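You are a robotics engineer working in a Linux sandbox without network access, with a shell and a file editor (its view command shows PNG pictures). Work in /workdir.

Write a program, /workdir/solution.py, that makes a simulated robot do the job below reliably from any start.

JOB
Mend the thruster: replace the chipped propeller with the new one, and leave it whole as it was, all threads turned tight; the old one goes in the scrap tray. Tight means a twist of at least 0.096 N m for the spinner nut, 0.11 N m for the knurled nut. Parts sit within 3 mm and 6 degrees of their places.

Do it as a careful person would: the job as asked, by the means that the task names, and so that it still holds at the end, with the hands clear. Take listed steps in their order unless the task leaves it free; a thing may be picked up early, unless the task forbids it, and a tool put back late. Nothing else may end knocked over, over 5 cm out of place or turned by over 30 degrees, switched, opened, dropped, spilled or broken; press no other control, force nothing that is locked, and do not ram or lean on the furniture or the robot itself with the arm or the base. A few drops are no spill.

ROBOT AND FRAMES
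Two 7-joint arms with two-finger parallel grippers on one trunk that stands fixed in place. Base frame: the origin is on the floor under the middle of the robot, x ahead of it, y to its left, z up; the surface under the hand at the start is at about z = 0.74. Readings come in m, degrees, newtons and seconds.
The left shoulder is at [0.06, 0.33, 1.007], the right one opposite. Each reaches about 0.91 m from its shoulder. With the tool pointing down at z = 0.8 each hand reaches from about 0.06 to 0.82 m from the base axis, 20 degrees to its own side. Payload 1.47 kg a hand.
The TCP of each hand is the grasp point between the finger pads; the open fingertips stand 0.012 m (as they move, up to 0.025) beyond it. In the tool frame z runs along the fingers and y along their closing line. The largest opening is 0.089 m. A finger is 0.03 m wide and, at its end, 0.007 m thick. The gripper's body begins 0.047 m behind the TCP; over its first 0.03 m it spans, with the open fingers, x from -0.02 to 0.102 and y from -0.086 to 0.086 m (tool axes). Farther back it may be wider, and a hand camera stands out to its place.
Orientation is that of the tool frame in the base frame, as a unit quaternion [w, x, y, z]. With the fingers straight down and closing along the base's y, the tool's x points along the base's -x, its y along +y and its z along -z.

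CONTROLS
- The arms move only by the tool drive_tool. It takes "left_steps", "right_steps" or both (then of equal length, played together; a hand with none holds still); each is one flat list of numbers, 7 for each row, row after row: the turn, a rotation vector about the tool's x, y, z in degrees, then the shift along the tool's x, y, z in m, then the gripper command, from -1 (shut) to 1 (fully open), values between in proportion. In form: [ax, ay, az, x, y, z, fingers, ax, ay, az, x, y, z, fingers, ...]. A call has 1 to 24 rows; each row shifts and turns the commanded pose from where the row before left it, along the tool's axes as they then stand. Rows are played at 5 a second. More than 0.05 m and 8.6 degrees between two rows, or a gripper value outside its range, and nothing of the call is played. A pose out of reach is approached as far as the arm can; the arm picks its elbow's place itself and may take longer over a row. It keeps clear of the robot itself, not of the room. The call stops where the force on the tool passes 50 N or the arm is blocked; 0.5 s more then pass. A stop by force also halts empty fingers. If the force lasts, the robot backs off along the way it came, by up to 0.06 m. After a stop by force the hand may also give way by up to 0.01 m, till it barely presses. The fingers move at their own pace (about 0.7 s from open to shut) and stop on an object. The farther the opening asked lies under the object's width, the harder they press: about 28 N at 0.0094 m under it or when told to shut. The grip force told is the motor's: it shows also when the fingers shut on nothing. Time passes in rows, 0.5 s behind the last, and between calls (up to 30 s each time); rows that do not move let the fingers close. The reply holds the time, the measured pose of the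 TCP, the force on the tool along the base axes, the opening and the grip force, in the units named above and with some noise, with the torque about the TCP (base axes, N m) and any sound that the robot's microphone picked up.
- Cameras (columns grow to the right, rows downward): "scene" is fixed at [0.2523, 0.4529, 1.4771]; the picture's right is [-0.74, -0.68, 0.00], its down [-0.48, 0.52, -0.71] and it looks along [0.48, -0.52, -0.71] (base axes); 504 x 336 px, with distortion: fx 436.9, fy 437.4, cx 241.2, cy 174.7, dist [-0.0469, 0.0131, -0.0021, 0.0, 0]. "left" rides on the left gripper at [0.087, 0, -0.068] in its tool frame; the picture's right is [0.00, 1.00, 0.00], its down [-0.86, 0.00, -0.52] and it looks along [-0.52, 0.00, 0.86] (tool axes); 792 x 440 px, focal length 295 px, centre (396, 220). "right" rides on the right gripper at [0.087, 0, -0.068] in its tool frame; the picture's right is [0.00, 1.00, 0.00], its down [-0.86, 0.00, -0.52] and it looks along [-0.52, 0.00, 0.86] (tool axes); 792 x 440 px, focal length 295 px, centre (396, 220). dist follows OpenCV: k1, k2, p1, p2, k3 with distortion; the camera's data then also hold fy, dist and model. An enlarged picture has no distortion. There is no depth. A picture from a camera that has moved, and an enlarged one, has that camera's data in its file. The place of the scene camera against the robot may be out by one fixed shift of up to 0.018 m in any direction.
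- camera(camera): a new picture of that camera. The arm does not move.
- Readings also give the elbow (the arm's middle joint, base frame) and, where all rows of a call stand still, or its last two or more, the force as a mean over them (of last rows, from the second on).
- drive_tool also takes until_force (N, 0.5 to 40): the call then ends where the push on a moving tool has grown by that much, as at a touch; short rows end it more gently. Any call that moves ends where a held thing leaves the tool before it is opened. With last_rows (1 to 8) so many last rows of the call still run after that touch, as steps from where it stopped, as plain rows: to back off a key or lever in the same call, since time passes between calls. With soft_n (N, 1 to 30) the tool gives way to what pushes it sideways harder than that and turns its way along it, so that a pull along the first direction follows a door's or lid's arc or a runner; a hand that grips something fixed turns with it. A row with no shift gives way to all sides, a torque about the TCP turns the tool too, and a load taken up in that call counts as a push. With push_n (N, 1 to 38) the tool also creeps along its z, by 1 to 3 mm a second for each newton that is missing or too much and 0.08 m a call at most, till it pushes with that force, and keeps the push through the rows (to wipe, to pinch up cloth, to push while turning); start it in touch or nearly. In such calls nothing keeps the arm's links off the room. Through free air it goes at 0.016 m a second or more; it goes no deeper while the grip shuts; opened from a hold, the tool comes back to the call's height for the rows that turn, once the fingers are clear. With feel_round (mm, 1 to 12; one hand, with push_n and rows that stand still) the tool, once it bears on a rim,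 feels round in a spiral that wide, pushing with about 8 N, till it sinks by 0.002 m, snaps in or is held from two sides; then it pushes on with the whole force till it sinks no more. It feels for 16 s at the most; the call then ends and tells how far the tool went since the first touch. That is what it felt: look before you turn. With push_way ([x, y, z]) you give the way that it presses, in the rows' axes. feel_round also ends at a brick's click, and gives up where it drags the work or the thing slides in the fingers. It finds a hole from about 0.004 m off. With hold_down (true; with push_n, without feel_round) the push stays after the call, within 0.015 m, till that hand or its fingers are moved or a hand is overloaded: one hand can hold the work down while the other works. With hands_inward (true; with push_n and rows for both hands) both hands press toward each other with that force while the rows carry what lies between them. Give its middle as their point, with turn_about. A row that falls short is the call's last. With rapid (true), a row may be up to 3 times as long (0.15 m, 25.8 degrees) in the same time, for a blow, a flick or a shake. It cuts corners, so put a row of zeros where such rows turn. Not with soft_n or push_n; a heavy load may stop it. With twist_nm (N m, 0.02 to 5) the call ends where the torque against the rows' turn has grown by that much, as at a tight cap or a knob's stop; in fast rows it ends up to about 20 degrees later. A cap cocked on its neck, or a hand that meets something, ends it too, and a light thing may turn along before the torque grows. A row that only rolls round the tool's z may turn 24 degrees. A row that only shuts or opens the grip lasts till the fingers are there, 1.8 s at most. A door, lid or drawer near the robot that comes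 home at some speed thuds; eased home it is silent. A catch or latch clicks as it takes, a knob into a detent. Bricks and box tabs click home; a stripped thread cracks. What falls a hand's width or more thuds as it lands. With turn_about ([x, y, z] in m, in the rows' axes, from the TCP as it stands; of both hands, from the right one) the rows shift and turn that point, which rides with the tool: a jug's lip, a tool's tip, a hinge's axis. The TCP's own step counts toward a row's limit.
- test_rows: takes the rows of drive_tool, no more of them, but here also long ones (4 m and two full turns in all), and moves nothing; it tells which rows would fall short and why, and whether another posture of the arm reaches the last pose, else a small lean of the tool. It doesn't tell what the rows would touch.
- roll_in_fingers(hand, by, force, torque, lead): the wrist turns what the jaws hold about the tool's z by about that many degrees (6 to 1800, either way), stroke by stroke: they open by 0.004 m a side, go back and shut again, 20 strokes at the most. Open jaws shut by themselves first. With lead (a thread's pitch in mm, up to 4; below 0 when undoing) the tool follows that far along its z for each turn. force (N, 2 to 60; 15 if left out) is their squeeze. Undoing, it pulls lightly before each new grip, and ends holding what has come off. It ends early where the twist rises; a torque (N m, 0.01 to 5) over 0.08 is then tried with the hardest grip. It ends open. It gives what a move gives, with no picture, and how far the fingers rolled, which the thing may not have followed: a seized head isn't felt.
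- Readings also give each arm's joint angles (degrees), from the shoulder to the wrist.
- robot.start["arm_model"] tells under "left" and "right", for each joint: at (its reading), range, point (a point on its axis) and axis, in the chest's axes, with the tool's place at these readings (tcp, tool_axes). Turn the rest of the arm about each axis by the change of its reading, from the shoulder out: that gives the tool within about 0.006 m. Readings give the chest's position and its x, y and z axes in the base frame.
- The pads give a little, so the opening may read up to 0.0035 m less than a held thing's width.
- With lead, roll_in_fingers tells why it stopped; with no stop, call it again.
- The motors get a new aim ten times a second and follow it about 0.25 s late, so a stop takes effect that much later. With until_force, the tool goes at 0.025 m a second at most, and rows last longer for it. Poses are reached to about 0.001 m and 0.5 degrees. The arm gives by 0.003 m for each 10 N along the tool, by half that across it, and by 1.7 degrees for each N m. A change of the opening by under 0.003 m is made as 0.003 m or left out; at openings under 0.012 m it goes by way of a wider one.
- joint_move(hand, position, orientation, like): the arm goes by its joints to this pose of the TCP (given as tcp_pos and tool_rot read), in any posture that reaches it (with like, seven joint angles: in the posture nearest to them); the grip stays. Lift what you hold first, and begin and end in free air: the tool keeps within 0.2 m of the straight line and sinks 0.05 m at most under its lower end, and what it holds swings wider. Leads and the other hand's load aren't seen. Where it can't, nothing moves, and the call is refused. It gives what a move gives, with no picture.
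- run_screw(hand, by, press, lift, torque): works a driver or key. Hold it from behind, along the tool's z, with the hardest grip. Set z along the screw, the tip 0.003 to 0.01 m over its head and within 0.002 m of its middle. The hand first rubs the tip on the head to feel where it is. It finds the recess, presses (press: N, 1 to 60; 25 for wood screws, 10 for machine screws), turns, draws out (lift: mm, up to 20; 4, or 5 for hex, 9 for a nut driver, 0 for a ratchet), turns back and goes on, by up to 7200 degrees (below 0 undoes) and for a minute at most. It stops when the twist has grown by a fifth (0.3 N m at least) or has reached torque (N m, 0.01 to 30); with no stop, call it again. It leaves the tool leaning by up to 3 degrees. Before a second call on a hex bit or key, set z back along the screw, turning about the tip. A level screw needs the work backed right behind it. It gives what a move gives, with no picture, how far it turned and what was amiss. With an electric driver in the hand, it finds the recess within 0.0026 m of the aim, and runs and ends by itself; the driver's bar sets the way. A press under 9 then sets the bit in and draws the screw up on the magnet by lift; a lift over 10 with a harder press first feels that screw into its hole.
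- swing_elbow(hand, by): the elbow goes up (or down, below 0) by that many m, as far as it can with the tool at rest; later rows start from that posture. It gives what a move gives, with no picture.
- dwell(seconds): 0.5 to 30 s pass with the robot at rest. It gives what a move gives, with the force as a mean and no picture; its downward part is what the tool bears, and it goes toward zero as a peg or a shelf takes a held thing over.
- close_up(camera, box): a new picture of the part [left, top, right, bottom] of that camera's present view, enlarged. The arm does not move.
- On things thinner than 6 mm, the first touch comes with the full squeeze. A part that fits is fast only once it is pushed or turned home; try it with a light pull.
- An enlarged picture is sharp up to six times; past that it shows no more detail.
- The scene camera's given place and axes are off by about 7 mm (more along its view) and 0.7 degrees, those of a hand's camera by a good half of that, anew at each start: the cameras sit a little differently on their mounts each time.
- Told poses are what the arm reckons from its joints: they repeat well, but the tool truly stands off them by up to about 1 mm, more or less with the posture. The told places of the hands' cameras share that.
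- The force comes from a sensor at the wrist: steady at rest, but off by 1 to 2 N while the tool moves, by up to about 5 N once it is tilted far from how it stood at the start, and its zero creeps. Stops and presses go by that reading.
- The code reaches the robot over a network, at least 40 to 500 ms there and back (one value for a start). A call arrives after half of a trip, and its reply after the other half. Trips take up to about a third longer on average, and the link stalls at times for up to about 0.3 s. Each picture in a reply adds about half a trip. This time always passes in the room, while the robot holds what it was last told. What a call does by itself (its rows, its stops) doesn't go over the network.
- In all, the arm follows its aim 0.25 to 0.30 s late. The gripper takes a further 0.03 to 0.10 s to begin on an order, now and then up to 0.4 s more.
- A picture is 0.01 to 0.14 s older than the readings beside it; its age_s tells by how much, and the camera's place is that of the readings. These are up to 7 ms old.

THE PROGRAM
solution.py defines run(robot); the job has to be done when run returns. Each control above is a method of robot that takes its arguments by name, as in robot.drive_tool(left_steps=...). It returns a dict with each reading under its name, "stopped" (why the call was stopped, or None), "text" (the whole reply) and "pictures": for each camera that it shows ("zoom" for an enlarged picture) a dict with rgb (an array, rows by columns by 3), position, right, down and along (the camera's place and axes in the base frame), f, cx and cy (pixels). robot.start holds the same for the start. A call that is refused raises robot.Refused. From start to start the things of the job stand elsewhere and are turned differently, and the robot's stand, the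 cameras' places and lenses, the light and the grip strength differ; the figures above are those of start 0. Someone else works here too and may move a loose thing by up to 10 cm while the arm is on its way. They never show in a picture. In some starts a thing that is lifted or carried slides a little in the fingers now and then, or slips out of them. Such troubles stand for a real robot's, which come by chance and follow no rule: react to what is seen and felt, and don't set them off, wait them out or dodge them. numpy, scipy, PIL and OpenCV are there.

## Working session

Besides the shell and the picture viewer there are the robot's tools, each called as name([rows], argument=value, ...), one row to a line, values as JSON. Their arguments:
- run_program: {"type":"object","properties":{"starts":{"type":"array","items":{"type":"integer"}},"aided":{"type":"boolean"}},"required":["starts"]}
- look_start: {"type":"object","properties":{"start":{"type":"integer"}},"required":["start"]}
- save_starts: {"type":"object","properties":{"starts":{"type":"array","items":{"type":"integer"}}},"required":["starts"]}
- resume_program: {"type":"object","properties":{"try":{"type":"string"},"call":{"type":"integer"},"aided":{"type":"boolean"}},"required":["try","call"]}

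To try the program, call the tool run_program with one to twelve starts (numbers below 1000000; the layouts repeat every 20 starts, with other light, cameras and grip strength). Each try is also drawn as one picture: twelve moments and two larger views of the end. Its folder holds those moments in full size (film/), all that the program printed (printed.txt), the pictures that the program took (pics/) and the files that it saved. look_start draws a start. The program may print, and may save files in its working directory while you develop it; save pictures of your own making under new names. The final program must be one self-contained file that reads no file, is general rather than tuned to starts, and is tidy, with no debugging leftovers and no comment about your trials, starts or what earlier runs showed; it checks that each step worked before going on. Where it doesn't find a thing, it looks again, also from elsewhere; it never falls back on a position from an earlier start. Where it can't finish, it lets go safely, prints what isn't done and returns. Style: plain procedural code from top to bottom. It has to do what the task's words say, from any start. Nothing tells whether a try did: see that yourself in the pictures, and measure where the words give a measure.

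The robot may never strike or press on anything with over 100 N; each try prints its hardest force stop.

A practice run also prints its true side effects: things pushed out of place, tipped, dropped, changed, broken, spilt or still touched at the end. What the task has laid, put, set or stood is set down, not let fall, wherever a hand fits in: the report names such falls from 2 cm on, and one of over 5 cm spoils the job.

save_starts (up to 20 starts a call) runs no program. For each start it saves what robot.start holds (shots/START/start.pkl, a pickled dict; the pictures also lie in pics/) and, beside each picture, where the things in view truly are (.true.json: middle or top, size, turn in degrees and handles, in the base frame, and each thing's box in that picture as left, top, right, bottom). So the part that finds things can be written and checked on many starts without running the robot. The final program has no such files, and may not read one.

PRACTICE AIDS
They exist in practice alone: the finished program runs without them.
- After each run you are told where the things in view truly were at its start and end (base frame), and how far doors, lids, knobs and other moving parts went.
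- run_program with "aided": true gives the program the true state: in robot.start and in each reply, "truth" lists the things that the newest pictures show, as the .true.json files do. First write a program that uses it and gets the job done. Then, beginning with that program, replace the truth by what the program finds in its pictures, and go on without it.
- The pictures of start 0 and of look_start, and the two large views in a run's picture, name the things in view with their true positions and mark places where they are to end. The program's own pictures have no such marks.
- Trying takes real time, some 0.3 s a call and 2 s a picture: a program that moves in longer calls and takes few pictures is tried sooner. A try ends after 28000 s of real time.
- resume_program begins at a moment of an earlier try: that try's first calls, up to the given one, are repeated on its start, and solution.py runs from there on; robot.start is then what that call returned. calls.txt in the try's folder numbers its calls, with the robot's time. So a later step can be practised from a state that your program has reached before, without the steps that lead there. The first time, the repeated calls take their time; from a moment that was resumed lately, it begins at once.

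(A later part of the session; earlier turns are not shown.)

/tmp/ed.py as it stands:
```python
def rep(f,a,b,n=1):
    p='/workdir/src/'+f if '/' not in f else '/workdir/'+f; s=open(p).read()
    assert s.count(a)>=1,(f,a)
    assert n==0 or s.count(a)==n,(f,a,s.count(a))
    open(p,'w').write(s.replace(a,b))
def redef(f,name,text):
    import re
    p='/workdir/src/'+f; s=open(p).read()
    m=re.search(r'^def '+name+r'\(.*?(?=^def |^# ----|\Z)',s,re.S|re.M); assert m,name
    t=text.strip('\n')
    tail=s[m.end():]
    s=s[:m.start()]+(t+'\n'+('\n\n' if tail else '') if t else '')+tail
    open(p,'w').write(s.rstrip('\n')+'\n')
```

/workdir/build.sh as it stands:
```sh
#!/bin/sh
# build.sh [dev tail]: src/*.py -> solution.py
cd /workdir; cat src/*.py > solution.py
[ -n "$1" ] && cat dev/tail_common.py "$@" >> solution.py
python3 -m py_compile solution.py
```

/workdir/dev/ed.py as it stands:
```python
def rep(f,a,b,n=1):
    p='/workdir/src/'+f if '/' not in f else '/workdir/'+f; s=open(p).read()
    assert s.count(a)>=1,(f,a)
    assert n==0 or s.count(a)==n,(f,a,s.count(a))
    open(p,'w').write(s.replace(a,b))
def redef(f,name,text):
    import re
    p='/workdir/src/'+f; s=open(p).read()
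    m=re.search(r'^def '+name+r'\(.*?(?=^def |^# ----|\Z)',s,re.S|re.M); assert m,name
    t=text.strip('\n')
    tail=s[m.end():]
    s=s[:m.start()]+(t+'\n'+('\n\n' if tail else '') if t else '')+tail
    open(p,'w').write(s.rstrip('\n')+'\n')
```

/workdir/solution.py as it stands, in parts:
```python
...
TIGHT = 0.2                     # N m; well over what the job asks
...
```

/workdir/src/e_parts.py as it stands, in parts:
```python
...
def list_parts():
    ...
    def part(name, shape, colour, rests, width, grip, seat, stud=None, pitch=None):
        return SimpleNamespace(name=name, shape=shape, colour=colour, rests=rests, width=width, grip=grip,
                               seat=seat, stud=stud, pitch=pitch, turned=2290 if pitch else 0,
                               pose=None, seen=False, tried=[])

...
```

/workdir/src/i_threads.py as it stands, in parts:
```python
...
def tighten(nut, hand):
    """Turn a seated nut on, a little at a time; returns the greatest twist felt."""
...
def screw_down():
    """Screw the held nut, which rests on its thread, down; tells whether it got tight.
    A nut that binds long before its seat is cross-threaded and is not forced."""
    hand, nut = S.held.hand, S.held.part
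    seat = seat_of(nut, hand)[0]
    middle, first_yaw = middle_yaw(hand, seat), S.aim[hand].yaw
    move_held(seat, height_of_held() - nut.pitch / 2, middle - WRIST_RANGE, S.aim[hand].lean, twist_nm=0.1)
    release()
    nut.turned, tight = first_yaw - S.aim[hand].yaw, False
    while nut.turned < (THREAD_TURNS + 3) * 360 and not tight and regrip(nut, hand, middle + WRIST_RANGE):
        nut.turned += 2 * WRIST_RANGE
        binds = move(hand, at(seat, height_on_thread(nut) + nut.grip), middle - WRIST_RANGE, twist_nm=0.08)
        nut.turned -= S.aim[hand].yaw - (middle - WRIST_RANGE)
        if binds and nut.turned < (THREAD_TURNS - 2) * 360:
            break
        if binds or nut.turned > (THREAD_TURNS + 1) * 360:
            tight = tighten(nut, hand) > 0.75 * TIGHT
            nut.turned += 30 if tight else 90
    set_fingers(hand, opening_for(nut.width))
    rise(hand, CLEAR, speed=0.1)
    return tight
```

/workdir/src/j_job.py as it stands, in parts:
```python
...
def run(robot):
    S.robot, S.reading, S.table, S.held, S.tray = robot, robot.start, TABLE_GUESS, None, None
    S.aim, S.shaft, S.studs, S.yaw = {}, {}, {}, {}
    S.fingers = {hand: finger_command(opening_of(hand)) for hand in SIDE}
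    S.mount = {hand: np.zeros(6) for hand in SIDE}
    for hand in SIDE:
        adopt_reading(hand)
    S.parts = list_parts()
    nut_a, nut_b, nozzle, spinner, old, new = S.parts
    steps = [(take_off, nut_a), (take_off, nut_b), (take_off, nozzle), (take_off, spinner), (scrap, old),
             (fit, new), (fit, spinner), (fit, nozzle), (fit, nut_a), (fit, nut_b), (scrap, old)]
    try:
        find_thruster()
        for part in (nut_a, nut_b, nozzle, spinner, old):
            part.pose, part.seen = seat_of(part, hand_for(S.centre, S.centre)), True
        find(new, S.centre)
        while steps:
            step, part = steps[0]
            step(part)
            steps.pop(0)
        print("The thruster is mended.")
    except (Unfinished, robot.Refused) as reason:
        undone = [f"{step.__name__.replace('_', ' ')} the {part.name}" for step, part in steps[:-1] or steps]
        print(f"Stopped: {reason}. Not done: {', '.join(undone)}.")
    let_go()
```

run_program(starts=[101,112,113,114], aided=true)

```text
start 101: the program ran to its end; ended at 2727 s after 1545 calls; force stops 0; side effects: none; picture: runs/021_start101/film.png
truly, at the start (base frame, m): new propeller middle [0.479, -0.014, 0.753], turned 108.0 degrees; propeller nozzle middle [0.535, -0.12, 0.808], turned -90.0 degrees; spinner nut middle [0.535, -0.12, 0.834], turned -90.0 degrees; knurled nut middle [0.535, -0.074, 0.836], turned -90.0 degrees; knurled nut middle [0.535, -0.166, 0.836], turned -90.0 degrees; chipped propeller middle [0.535, -0.12, 0.809], turned -90.0 degrees; scrap top [0.555, -0.29, 0.744], turned -90.0 degrees; shaft oiler middle [0.355, -0.462, 0.781], turned -97.0 degrees; grease pot middle [0.423, -0.463, 0.763], turned -83.0 degrees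; cell tester middle [0.491, -0.463, 0.772], turned -76.0 degrees; receiver battery middle [0.559, -0.463, 0.768], turned -104.0 degrees; scrap tray middle [0.555, -0.29, 0.755], turned -90.0 degrees; green plug middle [0.411, 0.231, 0.746], turned -179.0 degrees; blue plug middle [0.531, 0.241, 0.746], turned -179.0 degrees; spares case middle [0.627, -0.462, 0.763], turned -90.0 degrees; leaflet middle [0.752, -0.079, 0.873], turned -82.0 degrees
truly, at the end (base frame, m): new propeller middle [0.479, -0.01, 0.753], turned 113.0 degrees; propeller nozzle middle [0.403, -0.272, 0.758], turned -151.0 degrees; spinner nut middle [0.535, -0.12, 0.834], turned -90.0 degrees; knurled nut middle [0.469, 0.064, 0.749], turned 64.0 degrees; knurled nut middle [-0.047, -0.172, 0.055], turned 28.0 degrees; chipped propeller middle [0.535, -0.12, 0.809], turned -90.0 degrees; scrap top [0.555, -0.29, 0.744], turned -90.0 degrees; shaft oiler middle [0.355, -0.462, 0.781], turned -97.0 degrees; grease pot middle [0.423, -0.463, 0.763], turned -83.0 degrees; yellow plug middle [0.351, 0.298, 0.747], turned -179.0 degrees; cell tester middle [0.491, -0.463, 0.772], turned -76.0 degrees; red plug middle [0.469, 0.388, 0.747], turned -1.0 degrees; green plug middle [0.411, 0.231, 0.746], turned -179.0 degrees; receiver battery middle [0.559, -0.463, 0.768], turned -104.0 degrees; scrap tray middle [0.555, -0.29, 0.755], turned -90.0 degrees; blue plug middle [0.531, 0.241, 0.746], turned -179.0 degrees

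start 112: the program ran to its end; ended at 1433 s after 746 calls; force stops 2, the hardest at 50 N; side effects: none; picture: runs/021_start112/film.png
truly, at the start (base frame, m): new propeller middle [0.465, 0.041, 0.753], turned 106.0 degrees; propeller nozzle middle [0.535, 0.03, 0.808], turned -90.0 degrees; spinner nut middle [0.535, 0.03, 0.834], turned -90.0 degrees; knurled nut middle [0.535, 0.076, 0.836], turned -90.0 degrees; knurled nut middle [0.535, -0.016, 0.836], turned -90.0 degrees; chipped propeller middle [0.535, 0.03, 0.809], turned -90.0 degrees; scrap top [0.511, -0.111, 0.744], turned 7.0 degrees; shaft oiler middle [0.355, -0.312, 0.781], turned -97.0 degrees; grease pot middle [0.423, -0.312, 0.763], turned -83.0 degrees; scrap tray middle [0.511, -0.111, 0.755], turned 7.0 degrees; cell tester middle [0.491, -0.312, 0.772], turned -76.0 degrees; receiver battery middle [0.559, -0.312, 0.768], turned -104.0 degrees; green plug middle [0.411, 0.381, 0.746], turned -179.0 degrees
truly, at the end (base frame, m): new propeller middle [0.466, 0.041, 0.753], turned 89.0 degrees; propeller nozzle middle [0.379, 0.12, 0.758], turned 104.0 degrees; spinner nut middle [0.535, 0.03, 0.834], turned -90.0 degrees; knurled nut middle [0.469, 0.168, 0.749], turned 61.0 degrees; knurled nut middle [0.42, -0.02, 0.749], turned 131.0 degrees; chipped propeller middle [0.535, 0.03, 0.809], turned -79.0 degrees; scrap top [0.511, -0.111, 0.744], turned 7.0 degrees; shaft oiler middle [0.355, -0.312, 0.781], turned -97.0 degrees; yellow plug middle [0.351, 0.448, 0.747], turned -179.0 degrees; grease pot middle [0.423, -0.312, 0.763], turned -83.0 degrees; green plug middle [0.411, 0.381, 0.746], turned -179.0 degrees; cell tester middle [0.491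, -0.312, 0.772], turned -76.0 degrees; pond caddy middle [0.445, -0.512, 0.755], turned -90.0 degrees; red plug middle [0.469, 0.538, 0.747], turned -1.0 degrees; blue plug middle [0.531, 0.391, 0.746], turned -179.0 degrees; receiver battery middle [0.559, -0.312, 0.768], turned -104.0 degrees

start 113: the program ran to its end; ended at 2136 s after 1234 calls; force stops 0; side effects: none; picture: runs/021_start113/film.png
truly, at the start (base frame, m): new propeller middle [0.573, 0.226, 0.753], turned -163.0 degrees; propeller nozzle middle [0.485, 0.03, 0.808], turned -90.0 degrees; spinner nut middle [0.485, 0.03, 0.834], turned -90.0 degrees; knurled nut middle [0.485, 0.076, 0.836], turned -90.0 degrees; knurled nut middle [0.485, -0.016, 0.836], turned -90.0 degrees; chipped propeller middle [0.485, 0.03, 0.809], turned -90.0 degrees; scrap top [0.394, -0.058, 0.744], turned -159.0 degrees; scrap tray middle [0.394, -0.058, 0.755], turned -159.0 degrees; cell tester middle [0.441, -0.313, 0.772], turned -76.0 degrees; receiver battery middle [0.509, -0.313, 0.768], turned -104.0 degrees; grease pot middle [0.373, -0.313, 0.763], turned -83.0 degrees; green plug middle [0.361, 0.381, 0.746], turned -179.0 degrees; shaft oiler middle [0.305, -0.312, 0.781], turned -97.0 degrees; spares case middle [0.577, -0.312, 0.763], turned -90.0 degrees; blue plug middle [0.481, 0.391, 0.746], turned -179.0 degrees; yellow plug middle [0.301, 0.448, 0.747], turned -179.0 degrees
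truly, at the end (base frame, m): new propeller middle [0.573, 0.226, 0.753], turned -163.0 degrees; propeller nozzle middle [0.332, 0.114, 0.758], turned 99.0 degrees; spinner nut middle [0.485, 0.03, 0.834], turned -90.0 degrees; knurled nut middle [0.419, 0.169, 0.749], turned 59.0 degrees; knurled nut middle [0.483, -0.174, 0.749], turned -92.0 degrees; chipped propeller middle [0.485, 0.03, 0.809], turned -90.0 degrees; scrap top [0.395, -0.06, 0.744], turned -161.0 degrees; shaft oiler middle [0.305, -0.312, 0.781], turned -97.0 degrees; grease pot middle [0.373, -0.313, 0.763], turned -83.0 degrees; green plug middle [0.361, 0.381, 0.746], turned -179.0 degrees; yellow plug middle [0.301, 0.448, 0.747], turned -179.0 degrees; cell tester middle [0.441, -0.313, 0.772], turned -76.0 degrees; pond caddy middle [0.395, -0.512, 0.755], turned -90.0 degrees; blue plug middle [0.481, 0.391, 0.746], turned -179.0 degrees; red plug middle [0.419, 0.538, 0.747], turned -1.0 degrees; receiver battery middle [0.509, -0.313, 0.768], turned -104.0 degrees

start 114: the program ran to its end; ended at 1582 s after 807 calls; force stops 0; side effects: nd nozzle on the floor; picture: runs/021_start114/film.png
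truly, at the start (base frame, m): new propeller middle [0.564, 0.042, 0.753], turned -29.0 degrees; propeller nozzle middle [0.535, -0.07, 0.808], turned -90.0 degrees; spinner nut middle [0.535, -0.07, 0.834], turned -90.0 degrees; knurled nut middle [0.535, -0.024, 0.836], turned -90.0 degrees; knurled nut middle [0.535, -0.116, 0.836], turned -90.0 degrees; chipped propeller middle [0.535, -0.07, 0.809], turned -90.0 degrees; scrap top [0.555, -0.24, 0.744], turned -90.0 degrees; green plug middle [0.411, 0.281, 0.746], turned -179.0 degrees; blue plug middle [0.531, 0.291, 0.746], turned -179.0 degrees; shaft oiler middle [0.355, -0.412, 0.781], turned -97.0 degrees; yellow plug middle [0.351, 0.348, 0.747], turned -179.0 degrees; grease pot middle [0.423, -0.412, 0.763], turned -83.0 degrees; cell tester middle [0.491, -0.412, 0.772], turned -76.0 degrees; scrap tray middle [0.555, -0.24, 0.755], turned -90.0 degrees; leaflet middle [0.756, -0.067, 0.873], turned -92.0 degrees; receiver battery middle [0.559, -0.412, 0.768], turned -104.0 degrees
truly, at the end (base frame, m): new propeller middle [0.564, 0.042, 0.753], turned -29.0 degrees; propeller nozzle middle [0.257, -0.14, 0.018], turned -168.0 degrees; spinner nut middle [0.535, -0.07, 0.834], turned -90.0 degrees; knurled nut middle [0.472, 0.069, 0.749], turned 81.0 degrees; knurled nut middle [0.449, -0.225, 0.749], turned -112.0 degrees; chipped propeller middle [0.535, -0.07, 0.809], turned -89.0 degrees; scrap top [0.555, -0.241, 0.744], turned -89.0 degrees; shaft oiler middle [0.355, -0.412, 0.781], turned -97.0 degrees; grease pot middle [0.423, -0.412, 0.763], turned -83.0 degrees; yellow plug middle [0.351, 0.348, 0.747], turned -179.0 degrees; cell tester middle [0.491, -0.412, 0.772], turned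 -76.0 degrees; red plug middle [0.469, 0.438, 0.747], turned -1.0 degrees; green plug middle [0.411, 0.281, 0.746], turned -179.0 degrees; receiver battery middle [0.559, -0.412, 0.768], turned -104.0 degrees; blue plug middle [0.531, 0.291, 0.746], turned -179.0 degrees; pond caddy middle [0.445, -0.612, 0.755], turned -90.0 degrees
```

```bash
cd /workdir; for r in runs/021_*; do echo == $r; grep -E '^@@' $r/log.txt | cut -c1-110; done
```

```text
== runs/021_start101
@@ dropped knurled nut [ 467.6 -134.7  872.2]
@@ recovered knurled nut in 460 s
@@ dropped knurled nut [ 488.1 -179.5  870.3]
@@ FAILED knurled nut the knurled nut was not found
@@ dropped nozzle [473.1 -95.7 881.5]
@@ recovered nozzle in 187 s
@@ dropped nozzle [460.1 -88.5 881.9]
@@ recovered nozzle in 132 s
@@ dropped nozzle [459.4 -63.3 888.2]
@@ recovered nozzle in 121 s
@@ dropped nozzle [ 461.8 -159.6  881.7]
@@ recovered nozzle in 64 s
== runs/021_start112
@@ dropped knurled nut [451.1  12.7 851.4]
@@ recovered knurled nut in 245 s
@@ dropped knurled nut [442.9  11.5 852. ]
@@ recovered knurled nut in 40 s
@@ dropped nozzle [481.   80.2 892.3]
@@ recovered nozzle in 341 s
@@ dropped nozzle [487.4  71.2 885.8]
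@@ recovered nozzle in 33 s
@@ dropped nozzle [494.9  82.4 880.9]
@@ recovered nozzle in 252 s
@@ dropped nozzle [433.8  95.3 808.8]
@@ recovered nozzle in 33 s
== runs/021_start113
@@ dropped knurled nut [483.3 -71.1 868.6]
@@ recovered knurled nut in 116 s
@@ dropped knurled nut [490.8 -24.4 869.9]
@@ recovered knurled nut in 1088 s
@@ dropped nozzle [418.2  47.8 879.6]
@@ recovered nozzle in 236 s
@@ dropped nozzle [396.1  77.5 878.6]
@@ recovered nozzle in 36 s
@@ dropped nozzle [444.9  69.6 877.9]
@@ recovered nozzle in 34 s
@@ dropped nozzle [411.6  69.9 888.2]
@@ recovered nozzle in 43 s
== runs/021_start114
@@ dropped knurled nut [ 509.3 -135.3  871.5]
@@ recovered knurled nut in 209 s
@@ dropped knurled nut [ 501.5 -139.5  870.1]
@@ recovered knurled nut in 150 s
@@ dropped nozzle [443.7 -11.6 859. ]
@@ recovered nozzle in 81 s
@@ recovered nozzle in 80 s
@@ dropped nozzle [ 482.8 -109.8  887.5]
@@ recovered nozzle in 79 s
@@ dropped nozzle [481.5 -93.7 881.4]
@@ FAILED nozzle the nozzle was not found
```

```bash
cd /workdir && echo 101; python3 dev/tr.py runs/021_start101 1 30; echo; python3 dev/tr.py runs/021_start101 3 20; echo 112;  python3 dev/tr.py runs/021_start112 3 30; echo;  python3 dev/tr.py runs/021_start112 5 30; echo 113; python3 dev/tr.py runs/021_start113 2 50; echo 114; python3 dev/tr.py runs/021_start114 5 20; grep -n 'STOP' runs/021_start112/log.txt | grep -v touch | grep -v twist | cut -c1-260 | head -20
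```

```text
101
@@ dropped knurled nut [ 467.6 -134.7  872.2]
(15 x no) SEEN 0.77 500 25 751 t2 err 0 -0 2 t0
   g 500 25 775 wr30 l0 w22.0 c0.35 grasp True #454
@@ recovered knurled nut in 460 s

@@ dropped nozzle [473.1 -95.7 881.5]
(3 x no) SEEN 0.75 420 -232 758 t0 err 0 -0 0 t0
   g 420 -232 780 wr-25 l0 w58.0 c0.00 grasp True #1361
@@ recovered nozzle in 187 s
112
@@ dropped nozzle [481.   80.2 892.3]
SEEN 0.75 495 68 779 t26 err -0 -0 0 t26
   g 495 67 788 wr-49 l15 w58.0 c1.46 grasp False #415
SEEN 0.75 495 68 779 t26 err -0 -0 -0 t26
   g 494 73 788 wr130 l-11 w58.0 c1.45 grasp False #430
SEEN 0.74 495 68 779 t26 err -0 0 0 t26
   g 496 60 788 wr132 l-11 w58.0 c1.68 grasp False #444
SEEN 0.75 495 68 779 t26 err -0 -0 0 t26
   g 499 75 770 wr119 l0 w68.4 c1.47 R grasp False #460
SEEN 0.75 495 68 779 t26 err -0 -0 0 t26
   g 494 74 787 wr-50 l15 w58.0 c1.48 grasp False #476
SEEN 0.74 495 68 779 t26 err -0 -0 -0 t26
   g 499 76 775 wr-61 l40 w68.4 c1.50 R grasp True #493 lift False #495
SEEN 0.70 499 68 778 t25 err -0 0 -0 t25
   g 504 62 786 wr-16 l14 w58.0 c2.08 grasp False #511
SEEN 0.70 498 68 778 t25 err -0 0 0 t25
   g 498 68 779 wr15 l20 w64.2 c1.84 R grasp True #527
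   g 379 120 766 wr90 l0 w57.7 c0.00 set_down True #537
SEEN 0.78 380 121 758 t0 err -0 -0 0 t0
   g 380 121 780 wr49 l0 w58.0 c0.00 grasp True #551
@@ recovered nozzle in 341 s

@@ dropped nozzle [494.9  82.4 880.9]
(1 x no) SEEN 0.59 424 99 769 t90 err -0 1 0 t90
   g 422 99 761 wr-60 l0 w65.5 c0.00 R grasp True #616
   g 378 119 765 wr-75 l0 w37.1 c0.00 set_down True #623
SEEN 0.66 381 126 768 t90 err -0 0 0 t90
   g 379 126 760 wr-45 l0 w64.6 c0.00 R grasp True #638
   g 378 120 765 wr-90 l0 w37.1 c0.00 set_down True #647
SEEN 0.58 378 118 768 t90 err -0 0 -0 t90
   g 377 120 759 wr60 l0 w65.9 c0.00 R grasp True #662
   g 380 120 766 wr0 l0 w37.1 c0.00 set_down True #671
SEEN 0.61 383 118 768 t90 err 0 -0 -0 t90
   g 378 110 780 wr91 l0 w58.0 c0.00 grasp True #686
   g 367 110 774 wr77 l50 w56.2 c0.00 set_down True #694
SEEN 0.80 367 118 759 t0 err -0 0 1 t0
   g 367 118 780 wr-39 l0 w58.0 c0.00 grasp True #710
@@ recovered nozzle in 252 s
113
@@ dropped knurled nut [490.8 -24.4 869.9]
(35 x no) SEEN 0.69 598 -269 750 t90 err -0 1 -0 t90
   g 597 -260 774 wr-91 l20 w26.3 c1.32 R grasp True #885
   g 485 -144 779 wr-90 l0 w20.3 c0.00 set_down True #893
SEEN 0.71 486 -144 751 t89 err -0 0 1 t90
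   g 485 -142 775 wr89 l40 w21.8 c0.06 grasp True #909
   g 507 -134 770 wr0 l-30 w20.3 c0.00 set_down True #919
SEEN 0.78 485 -142 750 t0 err 0 1 1 t0
   g 485 -142 769 wr0 l0 w22.0 c0.00 grasp True #934
@@ recovered knurled nut in 1088 s
114
@@ dropped nozzle [481.5 -93.7 881.4]
(5 x no) @@ FAILED nozzle the nozzle was not found
25:      #22   41.1 drive r n24 [443.3 182.  764.8] y-126.9 l-0.1 r-0.1 F [-0.6, -0.3, 0.4] Mz 0.01 w 0.0296 0.1 q [47 47  9 82 -8 51  5] STOP 18 (right hand): the force on the tool changed by as much as was asked; the commanded pose now lies on the row's line
242:      #227  392.2 drive r n12 [414.3 -16.2 765.3] y-34.6 l0.1 r-0.1 F [-0.3, -0.4, 0.3] Mz -0.01 w 0.0191 27.8 q [ 28  21  13 128  -9  32 -98] STOP 10 (right hand): the force on the tool changed by as much as was asked; the commanded pose now lies on the r
282:      #251  442.8 drive r n12 [420.5 -20.2 766. ] y-34.7 l-0.0 r0.3 F [-0.2, -0.3, 0.2] Mz -0.01 w 0.0203 28.4 q [ 22  22  19 127 -13  32 -96] STOP 11 (right hand): the force on the tool changed by as much as was asked; the commanded pose now lies on the r
324:      #277  497.8 drive r n12 [410.5  -8.  769.3] y-49.5 l-30.4 r0.4 F [0.4, -0.4, 0.6] Mz -0.04 w 0.0203 27.8 q [ 23  30  33 118 -56  59 -37] STOP 8 (right hand): the force on the tool changed by as much as was asked; the commanded pose now lies on the ro
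406:      #326  595.8 drive r n12 [427.2 -25.6 768. ] y-34.7 l0.3 r0.2 F [-0.5, -0.8, 0.3] Mz -0.01 w 0.0211 28.0 q [ 10  24  29 126 -20  34 -91] STOP 10 (right hand): the force on the tool changed by as much as was asked; the commanded pose now lies on the ro
477:      #385  710.9 drive l n12 [468.8 168.  768.7] y173.3 l0.7 r0.3 F [0.2, 0.3, -0.4] Mz 0.01 w 0.0203 28.1 q [ 18  15   4 136  -2  28  16] STOP 10 (left hand): the force on the tool changed by as much as was asked; the commanded pose now lies on the row's
523:      #414  770.2 drive l n13 [492.7  77.2 855.8] y99.4 l14.7 r-0.3 F [-0.8, 0.5, 1.0] Mz 0.01 w 0.0741 0.0 q [  4  10  23 128  14  34 -65] STOP 9 (left hand): the force on the tool changed by as much as was asked; the commanded pose now lies on the row's 
545:      #429  801.6 drive l n13 [492.4  80.6 855.7] y-80.2 l-11.3 r-0.1 F [0.2, 0.1, -0.2] Mz 0.01 w 0.0741 0.3 q [ 23  10   4 126  14  38 117] STOP 9 (left hand): the force on the tool changed by as much as was asked; the commanded pose now lies on the row'
566:      #443  833.7 drive l n13 [495.4  66.3 858.4] y-80.0 l-11.2 r0.1 F [-0.6, 0.0, 0.9] Mz 0.02 w 0.0741 0.0 q [ 24  11   4 124  13  38 119] STOP 9 (left hand): the force on the tool changed by as much as was asked; the commanded pose now lies on the row's
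587:      #458  870.4 drive l n11 [500.5  74.8 795. ] y-91.0 l-0.2 r0.4 F [2.7, -0.6, 0.5] Mz -0.01 w 0.0842 0.7 q [ 27  22   3 120  -2  38 120] STOP 7 (left hand): the force on the tool changed by as much as was asked; the commanded pose now lies on the row's
588:      #459  871.8 drive l n5 [498.9  75.4 797. ] y-91.0 l-0.0 r-0.5 F [1.6, -0.1, 0.1] Mz 0.01 w 0.0839 0.3 q [ 27  22   3 119  -1  40 120] STOP 4 (left hand): the force on the tool changed by as much as was asked; the commanded pose now lies on the row's 
589:      #460  873.2 drive l n9 [498.4  75.7 804.7] y-91.5 l0.2 r-0.2 F [2.7, -0.5, 1.7] Mz -0.04 w 0.0842 1.6 q [ 27  20   3 119  -2  41 120] stops so far: 1, the hardest at 50 N | STOP 4 (left hand): the force on the tool passed its limit at 50 N (the readi
593:      #461  874.6 drive l n4 [499.   77.7 807.8] y-91.3 l0.5 r-0.7 F [1.4, -0.1, 0.9] Mz 0.01 w 0.0842 0.9 q [ 27  20   3 119  -2  42 120] stops so far: 2, the hardest at 50 N | STOP 3 (left hand): the force on the tool passed its limit at 50 N (the readin
611:      #475  905.0 drive l n13 [493.1  84.2 853.9] y99.7 l14.6 r-0.3 F [-0.3, 0.4, 1.7] Mz 0.0 w 0.0741 0.4 q [  5  10  22 129  14  34 -66] stops so far: 2, the hardest at 50 N | STOP 10 (left hand): the force on the tool changed by as much as was asked; th
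638:      #494  951.3 drive l n9 [506.5  79.3 778.9] y88.7 l40.3 r-0.6 F [0.9, -0.3, 1.2] Mz -0.21 w 0.0686 27.8 q [  -2   26   22  126   61   34 -128] stops so far: 2, the hardest at 50 N | STOP 2 (left hand): the force on the tool changed by as much as was a
661:      #510  986.9 drive l n14 [497.3  69.5 834.7] y133.0 l14.1 r-0.0 F [0.7, 0.2, 0.3] Mz -0.03 w 0.0741 0.3 q [ 18  12  12 132   5  24 -22] stops so far: 2, the hardest at 50 N | STOP 14 (left hand): the force on the tool changed by as much as was asked; 
699:      #535 1043.8 drive l n12 [378.5 120.5 761.8] y-123.0 l0.1 r-0.1 F [0.2, 0.1, 0.5] Mz 0.01 w 0.0577 26.4 q [ 23   8  10 148  -4  24  93] stops so far: 2, the hardest at 50 N | STOP 12 (left hand): the force on the tool changed by as much as was asked; 
823:      #621 1203.8 drive l n12 [378.6 118.2 764.8] y71.4 l0.1 r-0.1 F [0.4, 0.0, -0.5] Mz 0.0 w 0.0371 27.7 q [ 22   8  11 147  -4  25 -72] stops so far: 2, the hardest at 50 N | STOP 9 (left hand): the force on the tool changed by as much as was asked; the
861:      #645 1248.4 drive l n12 [379.  119.7 764.4] y56.7 l-0.1 r-0.1 F [0.5, -0.4, 0.3] Mz 0.0 w 0.0371 28.0 q [ 20   8  13 147  -5  25 -86] stops so far: 2, the hardest at 50 N | STOP 11 (left hand): the force on the tool changed by as much as was asked; t
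899:      #669 1292.1 drive l n12 [380.1 120.1 764.4] y147.1 l0.1 r-0.0 F [0.2, -0.4, 0.4] Mz 0.0 w 0.0371 27.5 q [  8   9  24 147  -9  25   7] stops so far: 2, the hardest at 50 N | STOP 11 (left hand): the force on the tool changed by as much as was asked; t
```

```bash
cd /workdir && grep -l Traceback runs/01[5-9]_*/log.txt runs/02*/log.txt; python3 - <<'E'
exec(open('dev/ed.py').read())
rep('i_threads.py','''            tight = tighten(nut, hand) > 0.75 * TIGHT
''','''            nut.twist = tighten(nut, hand)
            tight = nut.twist > 0.75 * TIGHT
''')
rep('e_parts.py','''                               pose=None, seen=False, tried=[])''','''                               twist=0.0, pose=None, seen=False, tried=[])''')
rep('j_job.py','''        print("The thruster is mended.")
''','''        print(f"The thruster is mended. The spinner nut is turned to {spinner.twist:.2f} N m, "
              f"the knurled nuts to {nut_a.twist:.2f} and {nut_b.twist:.2f} N m.")
''')
E
./build.sh && cp solution.py /tmp/sol_022.py && wc -l solution.py && tail -30 solution.py && grep -n -E 'open\(|pickle|truth|DEV' solution.py; head -5 runs/017_start57/calls.txt | cut -c1-200
```

```text
1534 solution.py
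            set_fingers(hand, opening_of(hand) + 0.012)
        stand_aside(hand)


def run(robot):
    S.robot, S.reading, S.table, S.held, S.tray = robot, robot.start, TABLE_GUESS, None, None
    S.aim, S.shaft, S.studs, S.yaw = {}, {}, {}, {}
    S.fingers = {hand: finger_command(opening_of(hand)) for hand in SIDE}
    S.mount = {hand: np.zeros(6) for hand in SIDE}
    for hand in SIDE:
        adopt_reading(hand)
    S.parts = list_parts()
    nut_a, nut_b, nozzle, spinner, old, new = S.parts
    steps = [(take_off, nut_a), (take_off, nut_b), (take_off, nozzle), (take_off, spinner), (scrap, old),
             (fit, new), (fit, spinner), (fit, nozzle), (fit, nut_a), (fit, nut_b), (scrap, old)]
    try:
        find_thruster()
        for part in (nut_a, nut_b, nozzle, spinner, old):
            part.pose, part.seen = seat_of(part, hand_for(S.centre, S.centre)), True
        find(new, S.centre)
        while steps:
            step, part = steps[0]
            step(part)
            steps.pop(0)
        print(f"The thruster is mended. The spinner nut is turned to {spinner.twist:.2f} N m, "
              f"the knurled nuts to {nut_a.twist:.2f} and {nut_b.twist:.2f} N m.")
    except (Unfinished, robot.Refused) as reason:
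        undone = [f"{step.__name__.replace('_', ' ')} the {part.name}" for step, part in steps[:-1] or steps]
        print(f"Stopped: {reason}. Not done: {', '.join(undone)}.")
    let_go()
1 2.1 s drive_tool
2 5.3 s drive_tool
3 7.7 s drive_tool
4 10.1 s drive_tool
5 11.9 s drive_tool
```

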